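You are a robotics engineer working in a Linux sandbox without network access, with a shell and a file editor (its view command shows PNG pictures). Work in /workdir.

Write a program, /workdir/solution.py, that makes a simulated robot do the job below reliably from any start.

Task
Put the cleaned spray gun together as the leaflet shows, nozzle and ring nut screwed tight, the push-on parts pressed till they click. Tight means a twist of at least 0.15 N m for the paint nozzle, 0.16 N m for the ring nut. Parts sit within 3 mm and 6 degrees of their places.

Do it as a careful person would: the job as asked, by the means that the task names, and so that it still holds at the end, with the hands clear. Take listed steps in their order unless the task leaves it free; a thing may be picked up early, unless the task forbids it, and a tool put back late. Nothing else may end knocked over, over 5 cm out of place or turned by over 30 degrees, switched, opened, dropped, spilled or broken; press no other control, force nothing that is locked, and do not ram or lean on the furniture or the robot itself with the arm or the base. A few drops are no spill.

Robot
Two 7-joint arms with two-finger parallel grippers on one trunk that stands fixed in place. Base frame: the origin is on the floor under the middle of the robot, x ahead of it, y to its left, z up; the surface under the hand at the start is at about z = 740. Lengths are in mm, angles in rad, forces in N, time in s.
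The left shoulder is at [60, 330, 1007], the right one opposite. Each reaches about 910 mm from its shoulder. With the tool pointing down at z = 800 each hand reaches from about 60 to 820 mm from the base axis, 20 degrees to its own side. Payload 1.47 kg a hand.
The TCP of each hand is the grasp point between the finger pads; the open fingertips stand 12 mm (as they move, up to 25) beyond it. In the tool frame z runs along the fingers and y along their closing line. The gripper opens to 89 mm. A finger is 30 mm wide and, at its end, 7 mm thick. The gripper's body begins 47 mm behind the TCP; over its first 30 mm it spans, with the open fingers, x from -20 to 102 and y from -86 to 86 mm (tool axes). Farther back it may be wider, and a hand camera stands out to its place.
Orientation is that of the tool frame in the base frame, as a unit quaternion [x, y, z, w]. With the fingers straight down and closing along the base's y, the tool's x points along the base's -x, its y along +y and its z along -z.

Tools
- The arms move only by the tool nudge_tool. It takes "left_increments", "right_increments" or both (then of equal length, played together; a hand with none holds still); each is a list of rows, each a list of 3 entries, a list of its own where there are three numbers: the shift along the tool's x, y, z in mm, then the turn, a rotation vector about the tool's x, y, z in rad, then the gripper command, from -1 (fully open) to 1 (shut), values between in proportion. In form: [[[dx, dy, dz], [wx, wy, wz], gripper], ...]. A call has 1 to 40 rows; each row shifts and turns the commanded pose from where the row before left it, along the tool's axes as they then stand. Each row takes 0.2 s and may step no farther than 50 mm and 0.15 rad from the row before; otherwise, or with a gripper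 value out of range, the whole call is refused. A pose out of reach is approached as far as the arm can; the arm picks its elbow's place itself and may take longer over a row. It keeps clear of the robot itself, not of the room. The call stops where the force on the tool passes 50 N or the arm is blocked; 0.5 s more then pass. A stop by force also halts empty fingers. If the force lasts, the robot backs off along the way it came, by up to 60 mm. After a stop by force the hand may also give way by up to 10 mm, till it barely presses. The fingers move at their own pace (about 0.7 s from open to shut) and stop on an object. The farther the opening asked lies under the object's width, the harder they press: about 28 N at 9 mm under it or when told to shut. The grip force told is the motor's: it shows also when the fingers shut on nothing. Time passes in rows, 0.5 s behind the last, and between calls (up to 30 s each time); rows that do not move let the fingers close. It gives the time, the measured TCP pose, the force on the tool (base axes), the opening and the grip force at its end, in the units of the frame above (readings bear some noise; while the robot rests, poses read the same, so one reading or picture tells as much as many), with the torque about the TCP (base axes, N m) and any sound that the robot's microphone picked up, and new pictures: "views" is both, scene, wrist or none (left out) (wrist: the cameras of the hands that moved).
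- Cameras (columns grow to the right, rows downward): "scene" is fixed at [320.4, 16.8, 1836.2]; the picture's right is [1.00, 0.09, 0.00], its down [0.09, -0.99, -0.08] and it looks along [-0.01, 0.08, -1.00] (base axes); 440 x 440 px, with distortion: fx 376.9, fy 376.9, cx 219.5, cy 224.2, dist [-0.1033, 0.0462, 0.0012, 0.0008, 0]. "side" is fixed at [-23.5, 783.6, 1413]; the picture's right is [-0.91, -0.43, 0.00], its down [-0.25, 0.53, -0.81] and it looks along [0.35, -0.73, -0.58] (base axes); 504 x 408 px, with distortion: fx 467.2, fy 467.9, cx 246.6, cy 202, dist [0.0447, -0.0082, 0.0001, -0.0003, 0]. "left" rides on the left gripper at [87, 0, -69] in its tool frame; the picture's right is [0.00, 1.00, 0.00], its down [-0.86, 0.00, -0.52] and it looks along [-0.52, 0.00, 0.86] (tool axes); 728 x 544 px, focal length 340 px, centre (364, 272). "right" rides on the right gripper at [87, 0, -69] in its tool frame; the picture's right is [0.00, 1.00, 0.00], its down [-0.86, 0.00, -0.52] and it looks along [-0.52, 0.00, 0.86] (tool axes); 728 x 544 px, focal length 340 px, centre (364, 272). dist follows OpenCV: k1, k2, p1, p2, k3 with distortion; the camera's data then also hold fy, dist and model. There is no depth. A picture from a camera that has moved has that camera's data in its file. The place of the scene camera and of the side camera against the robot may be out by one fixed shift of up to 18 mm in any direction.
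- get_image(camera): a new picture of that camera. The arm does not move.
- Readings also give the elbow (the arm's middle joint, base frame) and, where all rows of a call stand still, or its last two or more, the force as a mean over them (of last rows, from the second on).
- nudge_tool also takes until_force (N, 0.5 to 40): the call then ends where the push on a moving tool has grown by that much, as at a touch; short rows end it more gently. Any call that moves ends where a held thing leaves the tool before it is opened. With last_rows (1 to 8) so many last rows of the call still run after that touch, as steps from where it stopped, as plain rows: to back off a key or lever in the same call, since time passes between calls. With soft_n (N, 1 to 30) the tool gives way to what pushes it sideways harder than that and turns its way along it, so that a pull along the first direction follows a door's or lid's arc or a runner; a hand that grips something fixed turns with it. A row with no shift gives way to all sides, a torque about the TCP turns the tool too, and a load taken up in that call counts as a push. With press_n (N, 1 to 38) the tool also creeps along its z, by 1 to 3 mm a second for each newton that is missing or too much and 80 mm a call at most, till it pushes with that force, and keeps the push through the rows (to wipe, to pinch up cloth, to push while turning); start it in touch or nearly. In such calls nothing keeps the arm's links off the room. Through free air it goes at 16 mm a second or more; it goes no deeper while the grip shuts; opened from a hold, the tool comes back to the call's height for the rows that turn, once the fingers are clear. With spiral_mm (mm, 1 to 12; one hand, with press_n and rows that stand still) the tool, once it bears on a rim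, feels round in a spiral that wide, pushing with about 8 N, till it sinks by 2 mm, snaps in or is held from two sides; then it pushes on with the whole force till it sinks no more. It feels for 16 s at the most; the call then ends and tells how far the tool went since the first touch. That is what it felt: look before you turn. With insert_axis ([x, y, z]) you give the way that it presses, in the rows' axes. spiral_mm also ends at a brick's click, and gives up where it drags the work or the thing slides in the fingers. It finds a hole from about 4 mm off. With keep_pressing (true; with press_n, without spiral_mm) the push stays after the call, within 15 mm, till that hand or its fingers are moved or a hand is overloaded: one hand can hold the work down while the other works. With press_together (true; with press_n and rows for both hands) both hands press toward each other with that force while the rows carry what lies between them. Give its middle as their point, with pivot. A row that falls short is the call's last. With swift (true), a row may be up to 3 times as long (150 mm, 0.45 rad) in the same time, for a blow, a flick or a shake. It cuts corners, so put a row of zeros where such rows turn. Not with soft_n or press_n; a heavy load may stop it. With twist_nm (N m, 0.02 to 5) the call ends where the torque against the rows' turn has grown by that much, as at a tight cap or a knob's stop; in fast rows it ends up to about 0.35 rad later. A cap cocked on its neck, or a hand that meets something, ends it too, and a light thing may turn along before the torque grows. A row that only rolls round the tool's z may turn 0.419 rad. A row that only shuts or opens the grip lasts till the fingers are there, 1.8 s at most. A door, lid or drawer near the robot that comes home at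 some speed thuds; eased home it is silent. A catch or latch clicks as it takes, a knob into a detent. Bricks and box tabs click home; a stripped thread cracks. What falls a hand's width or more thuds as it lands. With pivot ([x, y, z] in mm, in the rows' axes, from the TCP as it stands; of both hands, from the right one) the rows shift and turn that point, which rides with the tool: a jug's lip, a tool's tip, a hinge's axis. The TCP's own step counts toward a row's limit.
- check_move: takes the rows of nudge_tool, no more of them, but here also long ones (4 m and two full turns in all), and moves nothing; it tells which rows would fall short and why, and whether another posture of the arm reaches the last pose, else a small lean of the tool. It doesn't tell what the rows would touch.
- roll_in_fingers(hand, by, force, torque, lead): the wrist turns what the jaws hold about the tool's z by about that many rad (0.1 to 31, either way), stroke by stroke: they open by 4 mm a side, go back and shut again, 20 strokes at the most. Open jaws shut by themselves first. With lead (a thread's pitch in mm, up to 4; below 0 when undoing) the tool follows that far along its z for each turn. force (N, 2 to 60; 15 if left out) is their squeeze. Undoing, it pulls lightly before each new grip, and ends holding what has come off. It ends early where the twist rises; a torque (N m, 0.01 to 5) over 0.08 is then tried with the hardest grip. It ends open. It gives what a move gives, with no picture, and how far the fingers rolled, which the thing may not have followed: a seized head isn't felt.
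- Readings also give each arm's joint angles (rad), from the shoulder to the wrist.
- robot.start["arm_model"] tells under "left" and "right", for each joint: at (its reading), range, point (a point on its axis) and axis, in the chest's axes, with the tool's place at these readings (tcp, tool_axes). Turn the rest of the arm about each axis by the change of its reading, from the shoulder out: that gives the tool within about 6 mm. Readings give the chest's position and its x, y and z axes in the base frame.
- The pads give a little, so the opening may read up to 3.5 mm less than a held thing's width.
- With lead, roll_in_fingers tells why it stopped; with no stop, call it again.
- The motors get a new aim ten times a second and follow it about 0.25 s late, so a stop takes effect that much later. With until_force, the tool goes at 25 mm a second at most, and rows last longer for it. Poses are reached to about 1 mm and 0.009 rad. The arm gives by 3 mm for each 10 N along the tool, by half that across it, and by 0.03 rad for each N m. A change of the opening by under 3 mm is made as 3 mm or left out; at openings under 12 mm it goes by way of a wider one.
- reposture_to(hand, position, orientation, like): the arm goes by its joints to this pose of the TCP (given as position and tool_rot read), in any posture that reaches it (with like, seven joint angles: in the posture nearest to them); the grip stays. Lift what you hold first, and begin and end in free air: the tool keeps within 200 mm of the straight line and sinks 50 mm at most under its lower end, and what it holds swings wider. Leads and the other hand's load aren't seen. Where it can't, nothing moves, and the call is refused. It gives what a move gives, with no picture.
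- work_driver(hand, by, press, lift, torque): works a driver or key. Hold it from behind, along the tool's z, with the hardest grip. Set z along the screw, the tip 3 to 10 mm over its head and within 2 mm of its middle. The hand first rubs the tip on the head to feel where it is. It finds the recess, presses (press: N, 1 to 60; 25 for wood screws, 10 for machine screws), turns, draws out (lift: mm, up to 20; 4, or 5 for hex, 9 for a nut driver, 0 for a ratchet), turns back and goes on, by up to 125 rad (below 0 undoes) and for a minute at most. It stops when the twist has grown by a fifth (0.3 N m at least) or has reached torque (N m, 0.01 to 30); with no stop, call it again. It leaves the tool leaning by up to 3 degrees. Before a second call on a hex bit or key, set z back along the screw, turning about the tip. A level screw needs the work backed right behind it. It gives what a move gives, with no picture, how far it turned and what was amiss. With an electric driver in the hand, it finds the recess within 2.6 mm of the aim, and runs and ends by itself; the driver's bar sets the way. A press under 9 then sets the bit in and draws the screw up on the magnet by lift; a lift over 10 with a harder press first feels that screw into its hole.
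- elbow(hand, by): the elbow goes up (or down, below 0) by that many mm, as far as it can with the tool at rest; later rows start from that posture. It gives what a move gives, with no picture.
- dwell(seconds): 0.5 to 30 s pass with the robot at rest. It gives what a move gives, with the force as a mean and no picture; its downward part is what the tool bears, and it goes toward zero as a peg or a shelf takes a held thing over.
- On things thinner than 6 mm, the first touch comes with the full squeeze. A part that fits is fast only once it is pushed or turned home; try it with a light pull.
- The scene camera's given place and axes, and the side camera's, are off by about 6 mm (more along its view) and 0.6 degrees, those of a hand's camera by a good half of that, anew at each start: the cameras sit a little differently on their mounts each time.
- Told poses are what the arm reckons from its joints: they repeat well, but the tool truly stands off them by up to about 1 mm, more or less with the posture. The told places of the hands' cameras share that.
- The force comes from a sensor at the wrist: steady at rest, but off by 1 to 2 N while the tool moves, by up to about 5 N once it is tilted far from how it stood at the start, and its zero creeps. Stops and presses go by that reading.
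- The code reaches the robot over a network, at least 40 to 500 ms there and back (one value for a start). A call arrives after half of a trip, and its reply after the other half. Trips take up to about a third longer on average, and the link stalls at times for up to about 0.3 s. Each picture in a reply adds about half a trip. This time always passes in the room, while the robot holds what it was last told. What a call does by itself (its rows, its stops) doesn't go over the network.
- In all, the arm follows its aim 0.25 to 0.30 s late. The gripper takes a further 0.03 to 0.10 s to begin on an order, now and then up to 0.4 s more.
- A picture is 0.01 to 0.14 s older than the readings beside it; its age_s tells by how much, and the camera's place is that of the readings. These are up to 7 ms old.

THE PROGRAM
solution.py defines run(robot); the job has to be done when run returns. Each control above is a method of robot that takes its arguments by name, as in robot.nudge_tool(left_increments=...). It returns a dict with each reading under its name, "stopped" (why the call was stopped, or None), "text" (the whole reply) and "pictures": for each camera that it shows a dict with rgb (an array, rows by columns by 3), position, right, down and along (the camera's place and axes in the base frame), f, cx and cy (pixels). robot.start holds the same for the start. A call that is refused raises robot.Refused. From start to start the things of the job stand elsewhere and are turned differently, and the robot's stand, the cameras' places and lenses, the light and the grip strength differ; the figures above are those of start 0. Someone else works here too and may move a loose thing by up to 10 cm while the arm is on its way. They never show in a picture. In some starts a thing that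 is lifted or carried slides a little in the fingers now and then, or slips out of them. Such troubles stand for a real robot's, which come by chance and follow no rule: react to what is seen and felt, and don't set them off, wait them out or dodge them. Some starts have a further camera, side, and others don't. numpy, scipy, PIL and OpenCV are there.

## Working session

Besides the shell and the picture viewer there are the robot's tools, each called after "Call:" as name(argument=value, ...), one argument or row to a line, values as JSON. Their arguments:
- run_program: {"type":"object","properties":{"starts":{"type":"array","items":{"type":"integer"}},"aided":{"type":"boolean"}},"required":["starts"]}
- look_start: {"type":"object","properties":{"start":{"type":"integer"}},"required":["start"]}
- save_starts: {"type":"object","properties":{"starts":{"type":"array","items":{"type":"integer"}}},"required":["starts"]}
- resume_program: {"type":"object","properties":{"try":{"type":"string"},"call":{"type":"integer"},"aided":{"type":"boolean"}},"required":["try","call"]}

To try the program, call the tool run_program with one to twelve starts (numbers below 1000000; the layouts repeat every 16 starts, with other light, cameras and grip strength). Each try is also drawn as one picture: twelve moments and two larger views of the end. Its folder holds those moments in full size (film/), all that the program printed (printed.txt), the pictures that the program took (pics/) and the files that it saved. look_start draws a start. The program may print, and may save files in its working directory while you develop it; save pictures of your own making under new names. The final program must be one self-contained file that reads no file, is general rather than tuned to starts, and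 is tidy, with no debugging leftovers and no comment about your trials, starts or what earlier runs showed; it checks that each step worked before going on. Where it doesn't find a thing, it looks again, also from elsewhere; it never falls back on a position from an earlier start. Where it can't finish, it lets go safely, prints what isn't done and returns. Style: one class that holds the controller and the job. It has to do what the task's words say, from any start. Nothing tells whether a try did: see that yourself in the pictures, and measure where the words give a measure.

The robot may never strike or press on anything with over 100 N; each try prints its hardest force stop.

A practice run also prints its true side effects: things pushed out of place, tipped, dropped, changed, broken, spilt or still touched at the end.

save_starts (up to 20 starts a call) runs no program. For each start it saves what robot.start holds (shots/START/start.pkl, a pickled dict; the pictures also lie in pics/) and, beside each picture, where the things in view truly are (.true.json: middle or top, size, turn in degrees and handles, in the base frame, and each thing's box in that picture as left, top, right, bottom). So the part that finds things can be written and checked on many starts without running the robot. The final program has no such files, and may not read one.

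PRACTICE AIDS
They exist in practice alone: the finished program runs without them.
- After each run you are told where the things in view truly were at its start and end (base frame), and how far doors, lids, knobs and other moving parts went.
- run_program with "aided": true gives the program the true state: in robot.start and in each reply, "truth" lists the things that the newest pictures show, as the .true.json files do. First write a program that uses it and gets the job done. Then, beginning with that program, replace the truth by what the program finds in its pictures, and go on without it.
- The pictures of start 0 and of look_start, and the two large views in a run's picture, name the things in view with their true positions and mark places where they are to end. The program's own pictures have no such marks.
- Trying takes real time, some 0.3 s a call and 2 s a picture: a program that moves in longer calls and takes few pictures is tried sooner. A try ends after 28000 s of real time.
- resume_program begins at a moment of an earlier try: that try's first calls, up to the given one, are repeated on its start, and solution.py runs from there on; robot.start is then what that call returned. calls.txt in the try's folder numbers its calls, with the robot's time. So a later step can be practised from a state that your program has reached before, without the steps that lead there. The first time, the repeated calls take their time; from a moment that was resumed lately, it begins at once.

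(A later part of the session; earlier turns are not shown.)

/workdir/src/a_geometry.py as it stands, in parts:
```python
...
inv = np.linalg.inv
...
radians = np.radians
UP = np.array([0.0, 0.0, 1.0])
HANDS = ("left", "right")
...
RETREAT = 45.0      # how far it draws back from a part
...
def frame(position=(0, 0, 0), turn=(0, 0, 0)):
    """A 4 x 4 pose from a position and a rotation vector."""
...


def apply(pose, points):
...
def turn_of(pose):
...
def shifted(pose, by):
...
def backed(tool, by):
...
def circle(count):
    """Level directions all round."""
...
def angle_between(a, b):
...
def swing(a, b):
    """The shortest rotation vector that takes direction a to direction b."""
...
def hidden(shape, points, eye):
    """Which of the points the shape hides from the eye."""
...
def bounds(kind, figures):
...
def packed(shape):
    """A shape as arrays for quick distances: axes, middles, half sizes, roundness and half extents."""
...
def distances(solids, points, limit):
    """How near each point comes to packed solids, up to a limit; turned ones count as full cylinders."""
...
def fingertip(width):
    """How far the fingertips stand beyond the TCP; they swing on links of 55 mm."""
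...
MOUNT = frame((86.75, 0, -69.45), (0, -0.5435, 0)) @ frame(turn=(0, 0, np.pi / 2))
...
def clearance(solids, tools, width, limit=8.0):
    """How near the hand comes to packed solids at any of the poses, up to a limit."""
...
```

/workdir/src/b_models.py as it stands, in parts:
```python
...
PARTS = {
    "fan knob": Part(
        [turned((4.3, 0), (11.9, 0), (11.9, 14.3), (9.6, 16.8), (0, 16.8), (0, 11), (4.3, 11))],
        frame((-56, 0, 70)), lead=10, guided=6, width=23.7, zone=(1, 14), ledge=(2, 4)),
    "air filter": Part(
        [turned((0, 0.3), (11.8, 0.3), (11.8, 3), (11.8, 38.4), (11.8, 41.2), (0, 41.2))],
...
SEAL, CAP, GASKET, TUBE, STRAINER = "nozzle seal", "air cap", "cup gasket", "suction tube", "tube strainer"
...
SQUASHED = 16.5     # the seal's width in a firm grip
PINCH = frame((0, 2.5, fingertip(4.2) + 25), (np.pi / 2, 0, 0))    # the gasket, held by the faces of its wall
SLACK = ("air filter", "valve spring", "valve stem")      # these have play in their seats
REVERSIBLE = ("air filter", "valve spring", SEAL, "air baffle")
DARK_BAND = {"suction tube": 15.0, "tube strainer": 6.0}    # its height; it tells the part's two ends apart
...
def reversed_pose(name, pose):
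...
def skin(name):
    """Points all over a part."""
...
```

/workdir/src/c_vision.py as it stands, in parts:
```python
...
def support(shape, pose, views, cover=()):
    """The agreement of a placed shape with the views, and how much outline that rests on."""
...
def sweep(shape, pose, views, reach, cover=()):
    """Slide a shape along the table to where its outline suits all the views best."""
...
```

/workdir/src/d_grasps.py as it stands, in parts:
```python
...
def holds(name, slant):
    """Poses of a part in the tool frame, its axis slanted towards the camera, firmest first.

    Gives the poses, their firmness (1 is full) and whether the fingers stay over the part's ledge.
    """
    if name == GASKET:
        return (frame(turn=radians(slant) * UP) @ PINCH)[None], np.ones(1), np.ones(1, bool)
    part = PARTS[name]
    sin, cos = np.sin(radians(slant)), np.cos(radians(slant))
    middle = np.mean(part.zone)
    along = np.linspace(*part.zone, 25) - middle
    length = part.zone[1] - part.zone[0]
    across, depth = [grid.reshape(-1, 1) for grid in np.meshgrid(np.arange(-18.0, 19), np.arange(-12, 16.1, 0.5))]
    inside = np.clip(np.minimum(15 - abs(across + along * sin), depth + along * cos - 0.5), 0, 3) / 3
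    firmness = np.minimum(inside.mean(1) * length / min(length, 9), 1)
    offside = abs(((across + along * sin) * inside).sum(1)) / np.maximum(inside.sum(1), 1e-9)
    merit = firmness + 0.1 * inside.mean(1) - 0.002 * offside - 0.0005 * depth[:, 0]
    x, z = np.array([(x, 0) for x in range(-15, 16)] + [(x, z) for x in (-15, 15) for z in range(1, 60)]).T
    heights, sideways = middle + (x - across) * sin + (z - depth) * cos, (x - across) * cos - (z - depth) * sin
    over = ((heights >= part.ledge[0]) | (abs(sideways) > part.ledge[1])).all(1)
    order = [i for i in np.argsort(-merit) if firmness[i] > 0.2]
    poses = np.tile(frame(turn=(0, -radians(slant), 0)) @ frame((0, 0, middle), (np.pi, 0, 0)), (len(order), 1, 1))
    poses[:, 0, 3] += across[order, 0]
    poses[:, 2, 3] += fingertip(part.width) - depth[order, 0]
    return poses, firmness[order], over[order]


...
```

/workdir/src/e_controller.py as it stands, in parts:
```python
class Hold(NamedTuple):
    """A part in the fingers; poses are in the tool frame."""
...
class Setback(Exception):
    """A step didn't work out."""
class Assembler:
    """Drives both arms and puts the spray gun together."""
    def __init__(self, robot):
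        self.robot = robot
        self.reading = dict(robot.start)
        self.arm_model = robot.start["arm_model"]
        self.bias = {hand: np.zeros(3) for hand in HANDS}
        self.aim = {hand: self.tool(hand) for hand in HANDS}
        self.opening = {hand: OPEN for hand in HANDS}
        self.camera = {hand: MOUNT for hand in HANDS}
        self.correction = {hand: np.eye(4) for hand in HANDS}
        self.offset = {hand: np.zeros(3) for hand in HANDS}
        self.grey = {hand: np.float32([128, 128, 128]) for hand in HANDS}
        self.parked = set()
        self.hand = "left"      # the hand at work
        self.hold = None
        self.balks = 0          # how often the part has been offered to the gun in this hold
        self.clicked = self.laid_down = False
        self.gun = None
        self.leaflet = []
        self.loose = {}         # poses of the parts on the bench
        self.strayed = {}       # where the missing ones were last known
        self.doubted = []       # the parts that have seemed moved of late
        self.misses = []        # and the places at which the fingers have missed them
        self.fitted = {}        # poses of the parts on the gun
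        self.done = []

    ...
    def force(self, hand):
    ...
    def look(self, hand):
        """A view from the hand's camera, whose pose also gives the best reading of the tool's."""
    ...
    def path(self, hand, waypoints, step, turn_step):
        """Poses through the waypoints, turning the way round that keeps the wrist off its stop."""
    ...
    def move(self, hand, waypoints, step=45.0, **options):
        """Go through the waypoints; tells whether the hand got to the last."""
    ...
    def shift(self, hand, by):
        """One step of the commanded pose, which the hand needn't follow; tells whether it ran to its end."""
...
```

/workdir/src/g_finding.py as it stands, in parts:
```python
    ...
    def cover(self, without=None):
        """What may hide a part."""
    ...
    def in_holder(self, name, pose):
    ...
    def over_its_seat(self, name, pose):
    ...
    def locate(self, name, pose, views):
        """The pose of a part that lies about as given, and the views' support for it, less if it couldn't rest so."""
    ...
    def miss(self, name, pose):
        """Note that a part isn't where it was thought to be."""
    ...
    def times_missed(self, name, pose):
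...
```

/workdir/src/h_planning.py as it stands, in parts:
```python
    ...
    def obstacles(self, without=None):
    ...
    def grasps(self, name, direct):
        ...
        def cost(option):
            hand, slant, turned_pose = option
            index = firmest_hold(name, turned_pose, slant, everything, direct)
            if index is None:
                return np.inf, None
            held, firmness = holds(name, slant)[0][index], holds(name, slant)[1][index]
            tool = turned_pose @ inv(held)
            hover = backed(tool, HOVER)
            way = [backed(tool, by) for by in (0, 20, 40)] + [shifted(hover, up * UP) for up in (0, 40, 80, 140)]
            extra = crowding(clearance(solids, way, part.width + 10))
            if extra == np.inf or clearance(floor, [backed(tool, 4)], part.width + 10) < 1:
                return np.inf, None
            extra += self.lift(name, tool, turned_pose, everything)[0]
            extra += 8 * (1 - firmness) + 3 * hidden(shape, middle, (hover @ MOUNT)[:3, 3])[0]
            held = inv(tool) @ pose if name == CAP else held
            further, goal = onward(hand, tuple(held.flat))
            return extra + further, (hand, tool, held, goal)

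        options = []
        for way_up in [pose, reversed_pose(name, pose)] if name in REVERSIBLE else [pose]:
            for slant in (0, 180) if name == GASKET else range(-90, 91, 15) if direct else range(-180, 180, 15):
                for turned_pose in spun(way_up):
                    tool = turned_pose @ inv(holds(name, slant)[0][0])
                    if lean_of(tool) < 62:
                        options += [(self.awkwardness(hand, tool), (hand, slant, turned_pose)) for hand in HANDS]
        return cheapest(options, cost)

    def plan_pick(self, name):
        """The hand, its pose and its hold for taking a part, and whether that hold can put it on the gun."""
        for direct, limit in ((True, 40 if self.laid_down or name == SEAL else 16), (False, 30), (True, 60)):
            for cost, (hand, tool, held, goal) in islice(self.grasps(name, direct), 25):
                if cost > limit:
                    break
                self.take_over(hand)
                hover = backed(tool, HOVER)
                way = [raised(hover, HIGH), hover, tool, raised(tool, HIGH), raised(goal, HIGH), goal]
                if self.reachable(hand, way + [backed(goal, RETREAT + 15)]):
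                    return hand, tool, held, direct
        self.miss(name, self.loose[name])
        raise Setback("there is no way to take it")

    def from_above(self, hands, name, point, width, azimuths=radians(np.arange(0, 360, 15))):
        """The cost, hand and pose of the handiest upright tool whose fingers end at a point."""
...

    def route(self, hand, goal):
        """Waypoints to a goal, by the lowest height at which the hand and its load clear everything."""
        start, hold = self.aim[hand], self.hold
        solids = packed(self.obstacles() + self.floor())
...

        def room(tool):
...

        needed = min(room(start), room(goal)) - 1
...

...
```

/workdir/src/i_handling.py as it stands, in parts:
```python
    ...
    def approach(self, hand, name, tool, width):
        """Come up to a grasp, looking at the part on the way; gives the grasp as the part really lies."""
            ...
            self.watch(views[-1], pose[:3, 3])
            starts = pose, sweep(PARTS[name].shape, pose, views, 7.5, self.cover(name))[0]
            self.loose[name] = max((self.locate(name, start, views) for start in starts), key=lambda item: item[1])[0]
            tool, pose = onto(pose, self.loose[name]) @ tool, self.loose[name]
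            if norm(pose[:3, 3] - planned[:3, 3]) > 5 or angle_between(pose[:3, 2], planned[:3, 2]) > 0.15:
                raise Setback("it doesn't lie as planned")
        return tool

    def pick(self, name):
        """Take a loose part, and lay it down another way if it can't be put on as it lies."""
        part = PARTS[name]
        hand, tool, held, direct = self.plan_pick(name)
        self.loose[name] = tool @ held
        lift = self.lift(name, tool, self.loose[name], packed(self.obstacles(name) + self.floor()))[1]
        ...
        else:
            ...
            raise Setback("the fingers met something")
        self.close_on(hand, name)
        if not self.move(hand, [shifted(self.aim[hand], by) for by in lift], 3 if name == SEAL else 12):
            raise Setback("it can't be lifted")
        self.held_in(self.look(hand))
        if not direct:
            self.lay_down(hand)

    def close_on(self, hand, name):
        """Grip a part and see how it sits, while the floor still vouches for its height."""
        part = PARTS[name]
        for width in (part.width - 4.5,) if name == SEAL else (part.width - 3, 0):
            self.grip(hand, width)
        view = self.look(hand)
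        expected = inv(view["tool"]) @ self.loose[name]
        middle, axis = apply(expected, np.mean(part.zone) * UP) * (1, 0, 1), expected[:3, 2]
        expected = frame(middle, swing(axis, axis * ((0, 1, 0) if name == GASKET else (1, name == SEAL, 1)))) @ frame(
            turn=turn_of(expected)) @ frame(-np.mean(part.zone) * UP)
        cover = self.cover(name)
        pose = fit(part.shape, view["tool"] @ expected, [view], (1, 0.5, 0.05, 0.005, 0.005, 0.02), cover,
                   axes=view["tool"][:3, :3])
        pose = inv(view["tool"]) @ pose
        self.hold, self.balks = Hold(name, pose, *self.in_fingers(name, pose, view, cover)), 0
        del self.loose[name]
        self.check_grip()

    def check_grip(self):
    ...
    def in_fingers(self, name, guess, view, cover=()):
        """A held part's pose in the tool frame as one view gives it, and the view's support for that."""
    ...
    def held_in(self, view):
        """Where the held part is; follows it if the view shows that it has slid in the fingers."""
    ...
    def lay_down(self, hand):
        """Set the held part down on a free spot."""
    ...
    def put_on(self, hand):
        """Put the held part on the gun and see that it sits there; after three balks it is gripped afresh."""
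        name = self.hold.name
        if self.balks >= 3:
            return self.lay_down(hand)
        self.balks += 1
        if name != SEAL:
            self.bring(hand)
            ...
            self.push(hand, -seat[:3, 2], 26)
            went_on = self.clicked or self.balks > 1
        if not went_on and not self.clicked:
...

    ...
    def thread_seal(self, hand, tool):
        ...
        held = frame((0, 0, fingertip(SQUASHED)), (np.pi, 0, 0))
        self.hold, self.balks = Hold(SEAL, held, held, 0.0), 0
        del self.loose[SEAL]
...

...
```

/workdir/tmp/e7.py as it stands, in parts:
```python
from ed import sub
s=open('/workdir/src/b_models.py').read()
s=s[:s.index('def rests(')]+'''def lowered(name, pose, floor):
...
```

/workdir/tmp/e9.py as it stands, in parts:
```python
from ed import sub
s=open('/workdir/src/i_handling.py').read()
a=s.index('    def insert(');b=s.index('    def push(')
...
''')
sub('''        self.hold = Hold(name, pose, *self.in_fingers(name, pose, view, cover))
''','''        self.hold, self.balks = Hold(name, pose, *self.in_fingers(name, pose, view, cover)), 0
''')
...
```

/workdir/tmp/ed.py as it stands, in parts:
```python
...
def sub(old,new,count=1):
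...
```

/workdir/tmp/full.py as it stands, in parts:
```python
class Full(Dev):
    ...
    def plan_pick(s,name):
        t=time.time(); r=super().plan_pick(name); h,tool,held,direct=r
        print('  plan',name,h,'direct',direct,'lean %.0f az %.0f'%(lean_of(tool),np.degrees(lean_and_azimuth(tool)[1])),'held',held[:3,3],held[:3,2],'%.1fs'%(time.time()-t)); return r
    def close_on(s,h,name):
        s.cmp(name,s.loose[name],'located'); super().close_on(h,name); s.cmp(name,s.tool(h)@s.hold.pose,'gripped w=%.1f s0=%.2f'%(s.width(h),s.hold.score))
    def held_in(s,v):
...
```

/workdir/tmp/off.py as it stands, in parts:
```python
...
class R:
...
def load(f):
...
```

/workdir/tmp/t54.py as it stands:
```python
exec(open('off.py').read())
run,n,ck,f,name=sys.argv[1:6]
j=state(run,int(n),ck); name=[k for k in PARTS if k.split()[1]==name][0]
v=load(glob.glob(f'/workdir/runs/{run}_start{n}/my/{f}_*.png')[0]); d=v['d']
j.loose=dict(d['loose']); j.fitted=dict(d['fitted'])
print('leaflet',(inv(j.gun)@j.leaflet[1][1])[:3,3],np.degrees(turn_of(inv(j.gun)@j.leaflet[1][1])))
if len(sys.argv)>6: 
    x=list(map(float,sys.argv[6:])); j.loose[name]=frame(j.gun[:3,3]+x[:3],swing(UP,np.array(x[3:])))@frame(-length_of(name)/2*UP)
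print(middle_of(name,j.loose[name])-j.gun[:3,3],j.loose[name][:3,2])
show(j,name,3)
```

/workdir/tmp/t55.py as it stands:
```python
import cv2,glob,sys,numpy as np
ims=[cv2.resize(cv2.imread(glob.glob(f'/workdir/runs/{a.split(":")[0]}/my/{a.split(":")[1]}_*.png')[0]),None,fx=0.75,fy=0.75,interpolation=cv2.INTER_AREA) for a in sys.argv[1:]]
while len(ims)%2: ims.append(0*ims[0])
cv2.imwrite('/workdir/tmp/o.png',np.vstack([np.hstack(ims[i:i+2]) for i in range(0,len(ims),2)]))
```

```bash
cd /workdir; ./g 048 53 'seal' 140 | grep -v 'candidate.* 0\.[0-4]' | head -40; ./g 048 53 'gasket' 140 | head -30;  ./g 048 54 'gasket' 140 | head -50
```

```text
===== nozzle seal t=362 real=435
  SEARCH ['nozzle seal']
   candidate nozzle seal 1.12 [-85.12 279.68   7.68] [-0. -0.  1.]
   touched -0.45493223321716414 [ 0.  -0.2  1.4]
  TRUE seat miss [2.32 1.24 5.41] tilt 25 yaw -112.0
  seat nozzle seal score 0.50 height 2.1 tilt 1.4 [0.69 0.59] yaw 0.0
  TRUE seat miss [2.32 1.24 5.41] tilt 25 yaw -112.0
  seat nozzle seal score 0.58 height 6.3 tilt 24.9 [1.01 0.35] yaw 0.3
  plan nozzle seal right direct True lean 10 az 4 held [-11.52   0.    22.53] [ 0.26 -0.   -0.97] 5.5s
  CMP located nozzle seal err [-0.12 -0.87  0.94] tilt est 24.9 true 25.0
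  CMP gripped w=30.8 s0=0.48 nozzle seal err [-0.8  -1.95  0.22] tilt est 24.8 true 24.0
  SLID [-1.13  0.12 -0.1 ] 18.7 deg
   inserted to 5.5 of 7 [-0.1  0.   1.3]
  TRUE seat miss [1.32 1.24 5.41] tilt 21 yaw -104.0
  seat nozzle seal score 0.65 height 5.0 tilt 3.6 [ 0.03 -0.06] yaw -0.0
  TRUE seat miss [1.32 1.24 5.41] tilt 21 yaw -104.0
  seat nozzle seal score 0.67 height 5.7 tilt 21.4 [-0.15 -0.2 ] yaw -0.9
SETBACK nozzle seal it doesn't sit in its place
  plan nozzle seal right direct True lean 6 az 16 held [-11.52   0.    22.53] [ 0.26 -0.   -0.97] 6.3s
  CMP located nozzle seal err [-0.37 -1.27  0.12] tilt est 21.4 true 21.0
  CMP gripped w=31.5 s0=0.48 nozzle seal err [-0.78 -1.38  0.14] tilt est 21.2 true 21.0
   inserted to 3.0 of 7 [0.3 0.3 1. ]
  TRUE seat miss [ 0.32  1.24 -0.59] tilt 0 yaw -106.0
  seat nozzle seal score 0.65 height -0.7 tilt 1.9 [0.1  0.16] yaw -0.0
  TRUE seat miss [ 0.32  1.24 -0.59] tilt 0 yaw -106.0
  seat nozzle seal score 0.72 height -0.5 tilt 1.9 [0.17 0.17] yaw -0.5
   pushed 0.2 [-2.4 -1.5  8.2] False
  TRUE seat miss [ 0.32  1.24 -0.59] tilt 0 yaw -106.0
  seat nozzle seal score 0.70 height -0.4 tilt 0.3 [0.01 0.27] yaw -0.0
  TRUE seat miss [ 0.32  1.24 -0.59] tilt 0 yaw -106.0
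  seat nozzle seal score 0.71 height -0.5 tilt 1.2 [0.07 0.14] yaw -0.1
===== cup gasket t=896 real=726
  plan cup gasket right direct True lean 0 az 0 held [-0.   -2.5  49.58] [0. 1. 0.] 1.1s
SETBACK cup gasket it doesn't lie as planned
  plan cup gasket right direct True lean 1 az 0 held [-0.   -2.5  49.58] [0. 1. 0.] 0.1s
SETBACK cup gasket it doesn't lie as planned
  plan cup gasket right direct True lean 2 az 0 held [-0.   -2.5  49.58] [0. 1. 0.] 0.1s
  CMP located cup gasket err [ 0.34 -2.04  0.72] tilt est 89.9 true 90.0
  CMP gripped w=4.8 s0=0.43 cup gasket err [ 0.3  -1.72  0.72] tilt est 89.9 true 90.0
  SLID [-1.06  0.33  0.32] 0.4 deg
   inserted to 7.1 of 9.2 [-0.5 -2.4  1. ]
  TRUE seat miss [ 0.2  -6.46 -1.72] tilt 90 yaw -179.0
  seat cup gasket score 0.67 height 7.3 tilt 0.8 [0.08 0.02] yaw 0.0
   pushed 1.6 [ -1.6 -15.4   4.4] True
  TRUE seat miss [ 0.2   1.54 -0.72] tilt 90 yaw -180.0
  seat cup gasket score 0.69 height -0.0 tilt 0.2 [ 0.03 -0.07] yaw 0.0
===== cup gasket t=930 real=718
  plan cup gasket right direct True lean 0 az 0 held [-0.   -2.5  49.58] [0. 1. 0.] 1.3s
   watch tube strainer 0.31
  CMP located cup gasket err [-0.81 -1.1   0.58] tilt est 90.9 true 90.0
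  CMP gripped w=5.1 s0=0.54 cup gasket err [-0.06 -0.34  0.58] tilt est 90.8 true 91.0
  SLID [-0.5   6.49 -2.11] 2.7 deg
   >> nudge_tool the right tool went since the first touch: [-2.1, 0.0, -0.6] | stopped in row 2 (right hand): it sank and bears again, or i
  SLID [-1.52  0.87 -1.54] 2.3 deg
   inserted to 14.3 of 9.2 [ 0.4 -1.9  0.5]
SETBACK cup gasket it doesn't go on
  SLID [-0.37  0.71 -0.57] 0.5 deg
SETBACK cup gasket it can't be put on as it is held
  SEARCH ['cup gasket']
   candidate cup gasket 1.03 [-120.98  -76.61   28.89] [-0.01 -1.   -0.  ]
   candidate cup gasket 0.00 [  48.39 -277.03   35.  ] [ 0. -1.  0.]
  plan cup gasket right direct True lean 0 az -1 held [-0.   -2.5  49.58] [0. 1. 0.] 0.3s
  CMP located cup gasket err [-0.35 -1.51  1.53] tilt est 89.5 true 90.0
  CMP gripped w=4.7 s0=0.51 cup gasket err [-0.09 -1.25  1.53] tilt est 89.7 true 89.0
   inserted to 6.9 of 9.2 [ 0.3 -4.   1.3]
  TRUE seat miss [ 0.47 -6.21 -0.57] tilt 90 yaw 0.0
  seat cup gasket score 0.64 height 6.8 tilt 1.2 [0.09 0.09] yaw -0.0
   pushed 1.2 [ -0.4 -15.4   3.8] True
  TRUE seat miss [ 0.47  0.79 -0.57] tilt 90 yaw 0.0
  seat cup gasket score 0.65 height 0.0 tilt 0.2 [0.01 0.15] yaw -0.0
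```

```bash
cd /workdir; ./g 048 56 'paint' 160 | grep -v 'candidate.* 0\.[0-4]' | head -30; ./g 048 60 'air filter' 160 | grep -v 'candidate.* 0\.[0-4]'| head -30;  ./g 048 60 'seal' 160 | grep -v 'candidate.* 0\.[0-4]'| head -50
```

```text
===== paint nozzle t=594 real=589
  plan paint nozzle right direct False lean 23 az 81 held [ 7.    0.   21.69] [-1. -0. -0.] 2.6s
  CMP located paint nozzle err [ 1.58 -0.83  2.2 ] tilt est 108.4 true 109.0
  CMP gripped w=28.8 s0=0.47 paint nozzle err [ 1.47 -1.03  2.13] tilt est 108.5 true 109.0
   >> nudge_tool heard: thud | stopped in row 5 (right hand): the held thing left the tool; the commanded pose is now the measured one
move right False [346.18 -91.69 803.42] [ 26.57 -66.68  70.84] [ 0.1 -0.5 -0.6]  stopped in row 5 (right hand): the held thing left the tool; the commanded pose
SETBACK paint nozzle the hand was stopped on its way
  SEARCH ['paint nozzle']
unreachable right [([487.0, -30.0, 970.0], np.float64(45.0)), ([487.0, -30.0, 894.0], np.float64(45.0)), ([524.0, 7.0, 924.0], np.float64(45.0))]
unreachable right [([487.0, -30.0, 970.0], np.float64(45.0)), ([487.0, -30.0, 897.0], np.float64(45.0)), ([517.0, -0.0, 939.0], np.float64(45.0))]
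  plan paint nozzle right direct True lean 16 az -68 held [-10.76   0.    21.51] [ 0.97 -0.   -0.26] 3.0s
  CMP located paint nozzle err [ 1.89 -2.08  2.11] tilt est 90.9 true 90.0
  CMP gripped w=29.9 s0=0.39 paint nozzle err [ 1.84 -2.25  2.05] tilt est 90.6 true 90.0
   >> nudge_tool the right tool went since the first touch: [-0.9, -1.5, -3.1] | stopped in row 2 (right hand): it sank and bears again, or is held from two sid
  SLID [-0.82 -0.04 -0.51] 2.5 deg
   inserted to 3.8 of 5.8 [-1.3  0.1  0.7]
  TRUE seat miss [-1.55  1.01  1.52] tilt 0 yaw -103.0
  seat paint nozzle score 0.45 height 3.3 tilt 1.6 [-0.01 -0.47] yaw -0.0
   >> roll_in_fingers fingers rolled: 13.998 | strokes: 6
   >> roll_in_fingers fingers rolled: 5.061 | strokes: 4 | stopped: the twist at the wrist rose to the torque asked for
  TRUE seat miss [-1.55  1.01 -1.48] tilt 0 yaw -122.0
  seat paint nozzle score 0.52 height -0.3 tilt 4.9 [0.77 1.92] yaw -0.0
===== air filter t=208 real=334
  plan air filter left direct True lean 0 az 0 held [ 0.    0.   53.92] [ 0. -0. -1.] 0.4s
  CMP located air filter err [ 0.44 -1.32 -0.49] tilt est 0.0 true 0.0
  CMP gripped w=23.7 s0=0.32 air filter err [ 0.07 -1.21 -0.5 ] tilt est 0.4 true 0.0
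   >> nudge_tool stopped in row 6 (left hand): the held thing left the tool; the commanded pose is now the measured one
move left False [598.88 265.55 867.11] [0.6 0.3 0.8] [-0.4 -0.3  0.3]  stopped in row 6 (left hand): the held thing left the tool; the commanded pose is now the
SETBACK air filter it can't be lifted
  SEARCH ['air filter']
   candidate air filter 1.06 [ 89.68 257.73  17.83] [ 1.   -0.07  0.  ]
  plan air filter left direct False lean 0 az -4 held [22.    0.   21.42] [-1. -0. -0.] 2.9s
  CMP located air filter err [ 1.8  -1.67  0.53] tilt est 92.1 true 90.0
  CMP gripped w=23.0 s0=0.69 air filter err [ 0.7  -1.71  0.5 ] tilt est 92.2 true 90.0
  SEARCH ['air filter']
  plan air filter left direct True lean 57 az -46 held [16.5   0.   55.11] [-0.5  -0.   -0.87] 1.5s
  CMP located air filter err [ 0.14 -1.65  0.54] tilt est 88.2 true 90.0
  CMP gripped w=23.0 s0=0.53 air filter err [ 0.64 -1.47  0.91] tilt est 88.1 true 91.0
   inserted to 3.8 of 20 [ 0.6 -0.8  1. ]
  TRUE seat miss [-0.54  1.55  0.2 ] tilt 180 yaw 34.0
  seat air filter score 0.64 height -0.3 tilt 1.7 [-0.62  0.17] yaw 0.0
===== nozzle seal t=478 real=488
  SEARCH ['nozzle seal']
   candidate nozzle seal 1.12 [-85.32 280.56   7.7 ] [-0. -0.  1.]
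   touched -0.2690936006820266 [-0.7 -0.7  0.5]
   >> nudge_tool heard: thud | stopped in row 12 (left hand): the held thing left the tool; the commanded pose is now the measured one
move left False [526.13   8.47 945.27] [-17.42  61.54  -4.81] [-0.5 -0.6  0.5]  stopped in row 12 (left hand): the held thing left the tool; the commanded pose 
SETBACK nozzle seal the hand was stopped on its way
  SEARCH ['nozzle seal']
   candidate nozzle seal 1.17 [-96.69  -5.83   1.66] [-0. -0.  1.]
   touched -0.16981433744354035 [-0.7 -0.7  0.3]
  TRUE seat miss [-0.61  0.55  5.92] tilt 23 yaw -109.0
  seat nozzle seal score 0.50 height 3.5 tilt 1.9 [-0.16 -0.14] yaw -0.0
  TRUE seat miss [-0.61  0.55  5.92] tilt 23 yaw -109.0
  seat nozzle seal score 0.66 height 5.3 tilt 22.2 [-0.18  0.1 ] yaw 0.2
  plan nozzle seal left direct True lean 7 az -87 held [-11.52   0.    22.53] [ 0.26 -0.   -0.97] 4.3s
  CMP located nozzle seal err [ 0.52 -1.19 -0.75] tilt est 22.1 true 23.0
  CMP gripped w=31.7 s0=0.52 nozzle seal err [ 0.78 -0.42 -0.66] tilt est 22.2 true 23.0
   >> nudge_tool the left tool went since the first touch: [-1.3, 0.0, -6.6] | stopped in row 2 (left hand): it sank and bears again, or is held from two sides;
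   inserted to 2.5 of 7 [ 0.1 -0.9  0.2]
  TRUE seat miss [-0.61  0.55  5.92] tilt 22 yaw -107.0
  seat nozzle seal score 0.59 height 5.5 tilt 4.5 [-0.05 -0.36] yaw 0.1
  TRUE seat miss [-0.61  0.55  5.92] tilt 22 yaw -107.0
  seat nozzle seal score 0.65 height 5.8 tilt 21.5 [-0.01  0.02] yaw 0.9
SETBACK nozzle seal it doesn't sit in its place
  plan nozzle seal left direct True lean 6 az -92 held [-11.52   0.    22.53] [ 0.26 -0.   -0.97] 3.8s
  CMP located nozzle seal err [ 0.54 -1.13 -0.06] tilt est 21.5 true 22.0
  CMP gripped w=31.7 s0=0.48 nozzle seal err [ 0.56 -1.26 -0.06] tilt est 21.5 true 22.0
   inserted to 2.3 of 7 [-0.5 -0.9  0.3]
  TRUE seat miss [-0.61  1.55 -0.08] tilt 0 yaw -107.0
  seat nozzle seal score 0.70 height -0.1 tilt 0.5 [0.05 0.25] yaw -0.0
  TRUE seat miss [-0.61  1.55 -0.08] tilt 0 yaw -107.0
  seat nozzle seal score 0.71 height -0.2 tilt 0.3 [-0.08  0.33] yaw 0.0
   pushed 0.1 [-2.7  0.9  7.4] False
  TRUE seat miss [-0.61  1.55 -0.08] tilt 0 yaw -107.0
  seat nozzle seal score 0.72 height 0.1 tilt 0.3 [-0.06  0.27] yaw 0.0
  TRUE seat miss [-0.61  1.55 -0.08] tilt 0 yaw -107.0
  seat nozzle seal score 0.71 height 0.2 tilt 0.3 [-0.12  0.33] yaw -0.0
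```

```bash
cd /workdir/tmp; cat > t56.py <<'E'
exec(open('off.py').read())
# up/down evidence on approach views
import re
def ev(name,pose,views,cover):
    m,a=support(PARTS[name].shape,pose,views,cover); return m,a
out={}
for run in sys.argv[1:]:
  for d in sorted(glob.glob(f'/workdir/runs/{run}_start*')):
    n=int(d.split('start')[1]); j=Assembler(R(n))
    fs=sorted(glob.glob(d+'/my/*.png'),key=lambda f:int(os.path.basename(f).split('_')[0]))
    for a,b,c in zip(fs,fs[1:],fs[2:]):
        if '_overlook_' in a and '_approach_' in b and '_approach_' in c:
            name=[k for k in PARTS if k.split()[1]==c[:-4].split('_')[-1]][0]
            if name not in('fan knob','filter cover','ring nut','paint nozzle','air cap','valve stem'): continue
            vs=[load(f) for f in (a,b,c)]; D=vs[2]['d']
            t=[t for t in D['truth'] or [] if t['name']==name]
            if not t or name not in D['loose']: continue
            j.gun,j.loose,j.fitted,j.leaflet=D['gun'],D['loose'],D['fitted'],D['leaflet']
            p=j.loose[name]; r=[]
            for q in (p,reversed_pose(name,p)):
                q,s=j.locate(name,q,vs); r.append(ev(name,q,vs,j.cover(name)))
            est=np.degrees(angle_between(p[:3,2],UP))
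            print(os.path.basename(d),name[-6:],'true %3d est %3d'%(t[0]['tilt'],est),'kept %.2f %.0f rev %.2f %.0f'%(*r[0],*r[1]),' ev %.0f %.0f'%tuple((m-0.2)*a for m,a in r),flush=True)
E
python3 t56.py 047 048 > t56.out; sort -k2,2 -s t56.out | awk '{print}' | grep -v -e ' stem' -e 'ir cap' -e nozzle | cut -c1-100
```

```text
047_start50  cover true   0 est   0 kept 0.55 407 rev 0.40 537  ev 143 108
047_start50  cover true   0 est   0 kept 0.55 407 rev 0.41 537  ev 142 112
047_start51  cover true   0 est   0 kept 0.59 398 rev 0.43 527  ev 155 122
047_start51  cover true 160 est   0 kept 0.43 354 rev 0.33 480  ev 80 61
047_start51  cover true 160 est   0 kept 0.43 354 rev 0.32 476  ev 82 59
047_start51  cover true 180 est   0 kept 0.49 396 rev 0.56 525  ev 117 190
047_start51  cover true 180 est   0 kept 0.49 397 rev 0.56 527  ev 117 188
047_start51  cover true 180 est   0 kept 0.49 396 rev 0.56 525  ev 116 187
047_start52  cover true   0 est   0 kept 0.53 402 rev 0.41 532  ev 133 111
047_start52  cover true   0 est   0 kept 0.53 403 rev 0.39 531  ev 133 103
048_start53  cover true   0 est   0 kept 0.50 398 rev 0.38 536  ev 118 95
048_start54  cover true   0 est   0 kept 0.56 393 rev 0.43 523  ev 140 122
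048_start55  cover true   0 est   0 kept 0.61 389 rev 0.49 514  ev 160 147
048_start56  cover true   0 est   0 kept 0.55 401 rev 0.41 541  ev 139 115
048_start57  cover true   0 est   0 kept 0.58 412 rev 0.43 550  ev 158 125
048_start58  cover true   0 est   0 kept 0.51 391 rev 0.39 517  ev 121 97
048_start59  cover true   0 est   0 kept 0.56 402 rev 0.42 535  ev 145 118
048_start60  cover true   0 est   0 kept 0.60 385 rev 0.49 510  ev 155 147
047_start50 n knob true   0 est   0 kept 0.51 255 rev 0.44 274  ev 78 65
047_start50 n knob true   0 est   0 kept 0.50 256 rev 0.43 276  ev 78 64
047_start51 n knob true   0 est   0 kept 0.62 238 rev 0.53 266  ev 100 87
047_start51 n knob true  90 est  76 kept 0.04 264 rev 0.04 261  ev -43 -41
047_start52 n knob true   0 est   0 kept 0.54 180 rev 0.38 191  ev 61 35
047_start52 n knob true  90 est  88 kept 0.55 230 rev 0.48 267  ev 81 76
048_start53 n knob true   0 est   0 kept 0.50 255 rev 0.43 281  ev 77 64
048_start54 n knob true   0 est   0 kept 0.50 264 rev 0.41 281  ev 79 60
048_start55 n knob true   0 est   0 kept 0.61 237 rev 0.50 267  ev 98 81
048_start56 n knob true   0 est   0 kept 0.52 267 rev 0.42 291  ev 85 65
048_start57 n knob true   0 est   0 kept 0.57 259 rev 0.48 278  ev 96 78
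048_start58 n knob true  27 est  25 kept 0.44 252 rev 0.34 258  ev 61 36
048_start59 n knob true   0 est   0 kept 0.52 258 rev 0.41 283  ev 82 58
048_start60 n knob true  27 est  25 kept 0.47 276 rev 0.34 301  ev 75 42
048_start53 ng nut true   0 est   0 kept 0.43 800 rev 0.28 983  ev 186 83
048_start54 ng nut true   0 est   0 kept 0.49 795 rev 0.32 981  ev 233 115
048_start55 ng nut true  12 est  11 kept 0.48 805 rev 0.30 959  ev 223 93
048_start56 ng nut true   8 est   7 kept 0.45 836 rev 0.30 996  ev 207 102
048_start57 ng nut true   7 est   7 kept 0.58 853 rev 0.38 1025  ev 325 187
048_start58 ng nut true   0 est   0 kept 0.47 797 rev 0.35 964  ev 217 141
048_start59 ng nut true   0 est   0 kept 0.50 812 rev 0.32 999  ev 247 119
048_start60 ng nut true   0 est   0 kept 0.56 800 rev 0.36 983  ev 288 155
```

```bash
cd /workdir/tmp; ls ../runs/047_start52/my | grep -e '_tube.png' | sort -n | head -20 | tr '\n' ' '; f=$(ls ../runs/047_start52/my | grep -e 'overlook_tube.png' | sort -n | sed -n 3p | cut -d_ -f1); echo $f; python3 t54.py 047 52 tube $f tube 108.9 -170.8 5.05 -0.18 -0.98 0; python3 t55.py 047_start52:$f 047_start52:$((f+1))
```

```text
383_overlook_tube.png 384_approach_tube.png 385_approach_tube.png 386_close_on_tube.png 387_pick_tube.png 388_travel_tube.png 389_regroup_tube.png 390_check_seat_tube.png 391_views_round_tube.png 392_views_round_tube.png 393_overlook_tube.png 394_overlook_tube.png 395_overlook_tube.png 396_regroup_tube.png 397_overlook_tube.png 398_overlook_tube.png 399_overlook_tube.png 400_regroup_tube.png 401_overlook_tube.png 402_overlook_tube.png 394
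leaflet [162.52  -4.75   3.1 ] [  0.13   0.08 -13.1 ]
[ 108.9  -170.8     5.05] [-0.18 -0.98 -0.  ]
```

View /workdir/tmp/o.png

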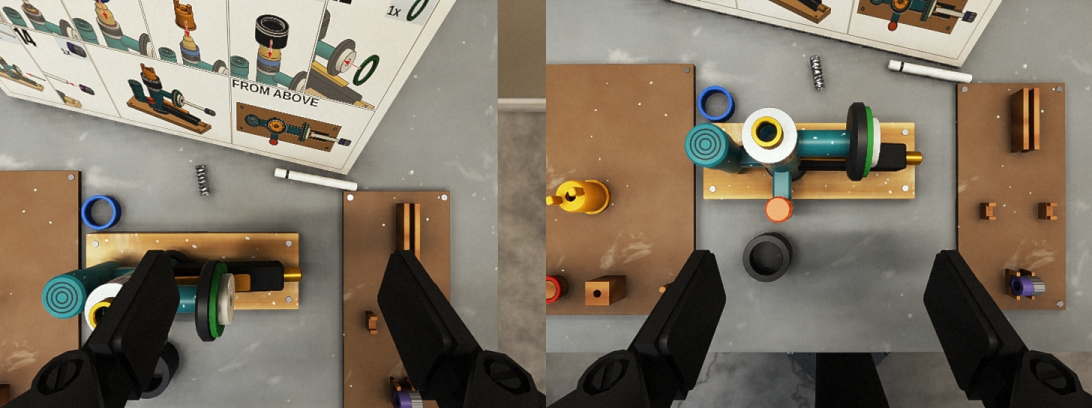

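```bash
cd /workdir/tmp; grep -e ' stem' -e 'ir cap' -e nozzle t56.out | awk '{print $2,$3,$(NF-12),$(NF-10),$(NF-7),$(NF-4)}' | sort | column -c 200; cat ed.py
cat > e10.py <<'E'
from ed import sub
sub('b_models','''PINCH = frame((0, 2.5, fingertip(4.2) + 25), (np.pi / 2, 0, 0))    # the gasket, held by the faces of its wall
''','''PINCH = frame((0, 2.5, fingertip(4.2) + 25), (np.pi / 2, 0, 0))    # the gasket, held by its two faces
WALL = frame((0, 24.9, 1.4), (np.pi, 0, 0))     # where the fingers' corners take it when it lies flat
''')
sub('b_models','REVERSIBLE = ("air filter", "valve spring", SEAL, "air baffle")','REVERSIBLE = ("air filter", "valve spring", SEAL, "air baffle", GASKET)')
sub('d_grasps','''        return (frame(turn=radians(slant) * UP) @ PINCH)[None], np.ones(1), np.ones(1, bool)
''','''        pose = frame((-15, 0, fingertip(8)), (0, -radians(slant), 0)) @ inv(WALL) if slant else PINCH
        return pose[None], np.ones(1), np.array([not slant])
''')
sub('h_planning','''            for slant in (0, 180) if name == GASKET else range(-90, 91, 15) if direct else range(-180, 180, 15):''',
'''            for slant in (0, 45, 55) if name == GASKET else range(-90, 91, 15) if direct else range(-180, 180, 15):''')
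sub('h_planning','''            extra += 8 * (1 - firmness) + 3 * hidden(shape, middle, (hover @ MOUNT)[:3, 3])[0]
''','''            extra += 8 * (1 - firmness) + 3 * hidden(shape, middle, (hover @ MOUNT)[:3, 3])[0]
            extra += 30 * ((tool @ MOUNT)[2, 3] < middle[0, 2] + 20)
''')
sub('h_planning','''                    return hand, tool, held, direct
        self.miss(name, self.loose[name])
        raise Setback("there is no way to take it")
''','''                    return hand, tool, held, direct
        return None
''')
sub('h_planning','''        """The hand, its pose and its hold for taking a part, and whether that hold can put it on the gun."""''',
'''        """The hand, its pose and its hold for taking a part, and whether that hold can put it on the gun; or None."""''')
sub('h_planning','''    def route(self, hand, goal):''','''    def way_out(self, name, tool):
        """The level shift that drags a part farthest from what hems it in, or None."""
        points = apply(self.loose[name], skin(name))
        middle, floor = points.mean(0), packed(self.floor())
        steps = [(kind, at, figures) for kind, at, figures in self.floor()
                 if apply(at, bounds(kind, figures)[1])[2] > points[:, 2].min() + 3]
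        solids = packed(self.obstacles(name) + steps)
        ways = []
        for by in 45 * circle(16):
            gaps = [distances(solids, points + share * by, 20).min() for share in np.linspace(0, 1, 6)]
            if (min(gaps) > min(gaps[0], 2) - 0.2 and distances(floor, middle[None] + 2 * by, 50)[0] < 50
                    and clearance(solids, [shifted(tool, by / 2), shifted(tool, by)], 0) > 2):
                ways.append((gaps[-1] + distances(solids, middle[None] + by + 90 * UP, 150)[0] / 2, len(ways), by))
        return max(ways, default=[None])[-1]

    def route(self, hand, goal):''')
sub('i_handling','''            starts = pose, sweep(PARTS[name].shape, pose, views, 7.5, self.cover(name))[0]
            self.loose[name] = max((self.locate(name, start, views) for start in starts), key=lambda item: item[1])[0]
''','''            starts = pose, sweep(PARTS[name].shape, pose, views, 7.5, self.cover(name))[0]
            found = [self.locate(name, start, views) for start in starts]
            if name not in REVERSIBLE and name not in DARK_BAND:
                other_way, score = self.locate(name, reversed_pose(name, found[1][0]), views)
                found.append((other_way, score - 0.02))
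            self.loose[name] = max(found, key=lambda item: item[1])[0]
''')
sub('i_handling','''        """Take a loose part, and lay it down another way if it can't be put on as it lies."""
        part = PARTS[name]
        hand, tool, held, direct = self.plan_pick(name)
''','''        """Take a loose part, if need be in a hold that only serves to lay it down another way."""
        part, pose = PARTS[name], self.loose[name]
        free = not self.in_holder(name, pose) and not self.over_its_seat(name, pose)
        plan = None if free and self.times_missed(name, pose) == 2 else self.plan_pick(name)
        if plan is None and free:
            return self.drag_out(name)
        if plan is None:
            self.miss(name, pose)
            raise Setback("there is no way to take it")
        hand, tool, held, direct = plan
''')
sub('i_handling','''        self.close_on(hand, name)
''','''        self.close_on(hand, name, held)
        self.tries = 3 * direct
''')
sub('i_handling','''        self.held_in(self.look(hand))
        if not direct:
            self.lay_down(hand)

    def close_on(self, hand, name):''','''        self.held_in(self.look(hand))

    def drag_out(self, name):
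        """Draw a part that can't be gripped where it lies into the open, with the fingertips on top of it."""
        points = apply(self.loose[name], skin(name))
        top = points[points[:, 2] > points[:, 2].max() - 1].mean(0)
        cost, hand, tool = self.from_above(HANDS, name, top, 0)
        by = self.way_out(name, tool) if cost < 50 else None
        if by is not None:
            tool = shifted(tool, (self.approach(hand, name, tool, 0) - tool)[:3, 3])
        pose = self.loose[name]
        self.miss(name, pose)
        if by is None:
            raise Setback("there is no way to take it")
        if not self.move(hand, [shifted(tool, 4 * UP), shifted(tool, -np.ptp(points[:, 2]) * UP)], 1.5, until_force=2):
            self.shift(hand, -1.2 * UP)
            print('   pressing', self.force(hand), self.aim[hand][2, 3] - tool[2, 3], by)
            self.move(hand, [shifted(self.aim[hand], by)], 3, until_force=15)
            self.strayed[name] = shifted(pose, by)
        self.move(hand, [backed(self.aim[hand], 6), backed(self.aim[hand], RETREAT)], 5)

    def close_on(self, hand, name, held):''')
sub('i_handling','''        middle, axis = apply(expected, np.mean(part.zone) * UP) * (1, 0, 1), expected[:3, 2]
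        expected = frame(middle, swing(axis, axis * ((0, 1, 0) if name == GASKET else (1, name == SEAL, 1)))) @ frame(
            turn=turn_of(expected)) @ frame(-np.mean(part.zone) * UP)
''','''        grip, axis = np.mean(part.zone) * UP, expected[:3, 2]
        middle = apply(expected, grip) * (1, 0, 1) + apply(held, grip) * (0, 1, 0)
        squared = axis * ((0, 1, 0) if abs(held[1, 2]) > 0.7 else (1, name == SEAL, 1))
        expected = frame(middle, swing(axis, squared)) @ frame(turn=turn_of(expected)) @ frame(-grip)
''')
sub('i_handling','''        self.hold, self.balks = Hold(name, pose, *self.in_fingers(name, pose, view, cover)), 0
''','''        self.hold = Hold(name, pose, *self.in_fingers(name, pose, view, cover))
''')
sub('i_handling','''        if self.balks >= 3:
            return self.lay_down(hand)
        self.balks += 1
''','''        if not self.tries:
            return self.lay_down(hand)
        self.tries -= 1
''')
sub('i_handling','''see that it sits there; after three balks it is gripped afresh."""''','''see that it sits there, or lay it down if this hold won't do."""''')
sub('i_handling','self.clicked or self.balks > 1','self.clicked or self.tries < 2')
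sub('i_handling','self.hold, self.balks = Hold(SEAL, held, held, 0.0), 0','self.hold, self.tries = Hold(SEAL, held, held, 0.0), 0')
sub('e_controller','self.balks = 0          # how often the part has been offered to the gun in this hold','self.tries = 0          # how often the part may yet be offered to the gun in this hold')
E
python3 e10.py; grep -n balks ../src/*
```

```text
import glob
def sub(old,new,count=1):
    hits=[f for f in glob.glob('/workdir/src/*.py') if old in open(f).read()]
    assert len(hits)==1,(hits,old)
    s=open(hits[0]).read(); assert s.count(old)==count,(s.count(old),old)
    open(hits[0],'w').write(s.replace(old,new))
../src/e_controller.py:32:        self.balks = 0          # how often the part has been offered to the gun in this hold
../src/i_handling.py:57:        self.hold, self.balks = Hold(name, pose, *self.in_fingers(name, pose, view, cover)), 0
../src/i_handling.py:201:        """Put the held part on the gun and see that it sits there; after three balks it is gripped afresh."""
../src/i_handling.py:203:        if self.balks >= 3:
../src/i_handling.py:205:        self.balks += 1
../src/i_handling.py:212:            went_on = self.clicked or self.balks > 1
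../src/i_handling.py:326:        self.hold, self.balks = Hold(SEAL, held, held, 0.0), 0bash: column: command not found
Traceback (most recent call last):
  File "/workdir/tmp/e10.py", line 2, in <module>
    sub('b_models','''PINCH = frame((0, 2.5, fingertip(4.2) + 25), (np.pi / 2, 0, 0))    # the gasket, held by the faces of its wall
    ~~~^^^^^^^^^^^^^^^^^^^^^^^^^^^^^^^^^^^^^^^^^^^^^^^^^^^^^^^^^^^^^^^^^^^^^^^^^^^^^^^^^^^^^^^^^^^^^^^^^^^^^^^^^^^^^^^^^^^^^^^^^^^^^
  File "/workdir/tmp/ed.py", line 4, in sub
    assert len(hits)==1,(hits,old)
           ^^^^^^^^^^^^
AssertionError: ([], 'b_models')
```

```bash
cd /workdir/tmp; sed -i -E "s/^sub\('[a-j]_[a-z]+',/sub(/; s/24.9, 1.4\)/24.9, 1.8)/" e10.py; python3 e10.py; grep -n balks ../src/*; grep -e ' stem' -e 'ir cap' -e nozzle t56.out | sort -k2,3 | cut -c13-70 | awk '{printf "%s | ", $0} NR%3==0{print ""}'
sed -i 's/def close_on(s,h,name):/def close_on(s,h,name,held):/; s/super().close_on(h,name);/super().close_on(h,name,held);/; s/r=super().plan_pick(name); h,tool,held,direct=r/r=super().plan_pick(name)\n        if r is None: print("  plan: none %.1fs"%(time.time()-t)); return r\n        h,tool,held,direct=r/' full.py; grep CHECKP ../runs/047_start5[12]/log.txt
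```

```text
e stem true   0 est   0 kept 0.44 211 rev 0.19 275  ev 50  | e stem true  83 est  83 kept 0.41 331 rev 0.14 283  ev 70  | e stem true  98 est  99 kept 0.31 326 rev 0.13 247  ev 37  | 
e stem true   0 est   0 kept 0.52 207 rev 0.22 269  ev 66  | e stem true   0 est   0 kept 0.48 228 rev 0.16 289  ev 64  | e stem true   0 est   0 kept 0.49 205 rev 0.21 274  ev 59  | 
e stem true   0 est   0 kept 0.45 209 rev 0.18 288  ev 52  | e stem true   0 est   0 kept 0.44 216 rev 0.13 289  ev 52  | e stem true   0 est   0 kept 0.41 208 rev 0.17 273  ev 43  | 
e stem true   0 est   0 kept 0.52 210 rev 0.21 283  ev 67  | e stem true   0 est   0 kept 0.54 200 rev 0.21 265  ev 68  | ir cap true   0 est   0 kept 0.57 544 rev 0.22 669  ev 203 | 
ir cap true   0 est   0 kept 0.52 653 rev 0.17 770  ev 209 | ir cap true   0 est   0 kept 0.51 669 rev 0.17 735  ev 209 | ir cap true  11 est  10 kept 0.45 662 rev 0.11 741  ev 168 | 
ir cap true   0 est   0 kept 0.48 678 rev 0.14 763  ev 187 | ir cap true   0 est   0 kept 0.46 642 rev 0.14 749  ev 166 | ir cap true   0 est   0 kept 0.51 667 rev 0.18 697  ev 209 | 
ir cap true  11 est  10 kept 0.56 665 rev 0.14 745  ev 242 | nozzle true  90 est  90 kept 0.44 495 rev -0.02 372  ev 12 | nozzle true  90 est  91 kept 0.41 399 rev -0.01 531  ev 85 | 
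nozzle true 109 est 108 kept 0.47 490 rev 0.07 283  ev 133 | nozzle true  90 est  88 kept 0.43 394 rev -0.00 522  ev 92 | nozzle true  90 est  90 kept 0.43 411 rev -0.01 549  ev 95 | 
nozzle true  90 est  91 kept 0.39 414 rev -0.01 569  ev 78 | nozzle true  90 est  87 kept 0.46 486 rev 0.03 370  ev 127 | nozzle true  90 est  88 kept 0.38 451 rev 0.10 453  ev 80  | 
nozzle true  90 est  91 kept 0.41 408 rev -0.04 541  ev 85 | nozzle true 109 est 108 kept 0.46 519 rev 0.05 360  ev 135 | nozzle true  90 est  87 kept 0.43 426 rev 0.04 510  ev 97  | 
nozzle true 109 est 108 kept 0.48 412 rev 0.04 486  ev 114 | nozzle true  90 est  89 kept 0.36 407 rev 0.07 477  ev 66  | nozzle true  90 est  89 kept 0.42 419 rev 0.02 507  ev 92  | 
nozzle true  90 est  91 kept 0.45 402 rev -0.05 534  ev 99 | ../runs/047_start51/log.txt:CHECKPOINT knob 68 174.5
../runs/047_start51/log.txt:CHECKPOINT filter 276 606.4
../runs/047_start51/log.txt:CHECKPOINT cover 330 699.4
../runs/047_start51/log.txt:CHECKPOINT spring 609 1300.9
../runs/047_start51/log.txt:CHECKPOINT gasket 1801 3877.4
../runs/047_start51/log.txt:CHECKPOINT tube 1855 3964.8
../runs/047_start51/log.txt:CHECKPOINT strainer 1956 4154.7
../runs/047_start52/log.txt:CHECKPOINT knob 68 160.2
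../runs/047_start52/log.txt:CHECKPOINT filter 154 292.9
../runs/047_start52/log.txt:CHECKPOINT cover 209 378.7
../runs/047_start52/log.txt:CHECKPOINT spring 282 478.4
../runs/047_start52/log.txt:CHECKPOINT gasket 942 1771.0
../runs/047_start52/log.txt:CHECKPOINT tube 985 1827.5
```

```bash
cd /workdir/tmp; ls ../runs/047_start50/my | grep -e '_baffle.png' | sort -n | head -16 | tr '\n' ' '; echo; ls ../runs/047_start51/my | grep -e '_spring.png' | sort -n | head -16 | tr '\n' ' '; cd ..; ./g 047 50 baffle | head -24
```

```text
250_overlook_baffle.png 251_approach_baffle.png 252_approach_baffle.png 253_close_on_baffle.png 254_pick_baffle.png 255_travel_baffle.png 256_regroup_baffle.png 257_check_seat_baffle.png 258_views_round_baffle.png 259_views_round_baffle.png 260_overlook_baffle.png 261_overlook_baffle.png 262_overlook_baffle.png 263_overlook_baffle.png 264_overlook_baffle.png 265_overlook_baffle.png 
242_overlook_spring.png 243_approach_spring.png 244_approach_spring.png 245_close_on_spring.png 246_pick_spring.png 247_travel_spring.png 248_regroup_spring.png 249_check_seat_spring.png 250_views_round_spring.png 251_views_round_spring.png 252_overlook_spring.png 253_overlook_spring.png 254_overlook_spring.png 255_overlook_spring.png 256_overlook_spring.png 257_overlook_spring.png ===== air baffle t=1319 real=799
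  plan air baffle left direct True lean 0 az -0 held [ 0.    0.   25.27] [ 0. -0. -1.] 0.4s
  CMP located air baffle err [-1.55 -0.61  0.57] tilt est 0.0 true 0.0
  CMP gripped w=40.8 s0=0.39 air baffle err [-1.12 -0.57  0.56] tilt est 0.5 true 0.0
  DROPPED at [ -0.46  -1.35 211.03]
TRUTH air baffle [ 3.17 36.98 69.31] foot/top [45. 96.] tilt 87 yaw 14.0
SETBACK air baffle (drop)
  TRUE seat miss [  3.17  36.98 -61.59] tilt 87 yaw 14.0
  seat air baffle score -0.07 height -1.1 tilt 0.8 [ 0.02 -0.02] yaw 0.0
  TRUE seat miss [  3.17  36.98 -61.59] tilt 87 yaw 14.0
  seat air baffle score -0.09 height -2.0 tilt 2.5 [ 0.03 -0.01] yaw -0.0
  SEARCH ['air baffle']
   candidate air baffle 0.35 [  0.33  -0.16 126.29] [ 0.04 -0.02  1.  ]
   candidate air baffle 0.34 [22.62 10.43 35.59] [ 0.96  0.25 -0.12]
   candidate air baffle 0.00 [  0.13  -0.09 128.8 ] [-0.04 -0.02  1.  ]
   candidate air baffle 0.00 [-42.01  12.96  20.9 ] [0. 0. 1.]
   candidate air baffle 0.47 [  0.13   0.02 122.79] [-0.01  0.11  0.99]
   candidate air baffle 0.20 [-30.83  43.02  35.44] [1.   0.03 0.02]
SETBACK air baffle there is no way to take it
  TRUE seat miss [  3.17  36.98 -61.59] tilt 87 yaw 14.0
  seat air baffle score -0.05 height -2.7 tilt 0.9 [ 0.08 -0.02] yaw 0.0
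  TRUE seat miss [  3.17  36.98 -61.59] tilt 87 yaw 14.0
  seat air baffle score -0.08 height 0.1 tilt 2.8 [0.52 0.52] yaw -0.1
  SEARCH ['air baffle']
```

```bash
cd /workdir/tmp; python3 t55.py 047_start50:258 047_start50:259 047_start50:260 047_start51:250
```

```text
(no output)
```

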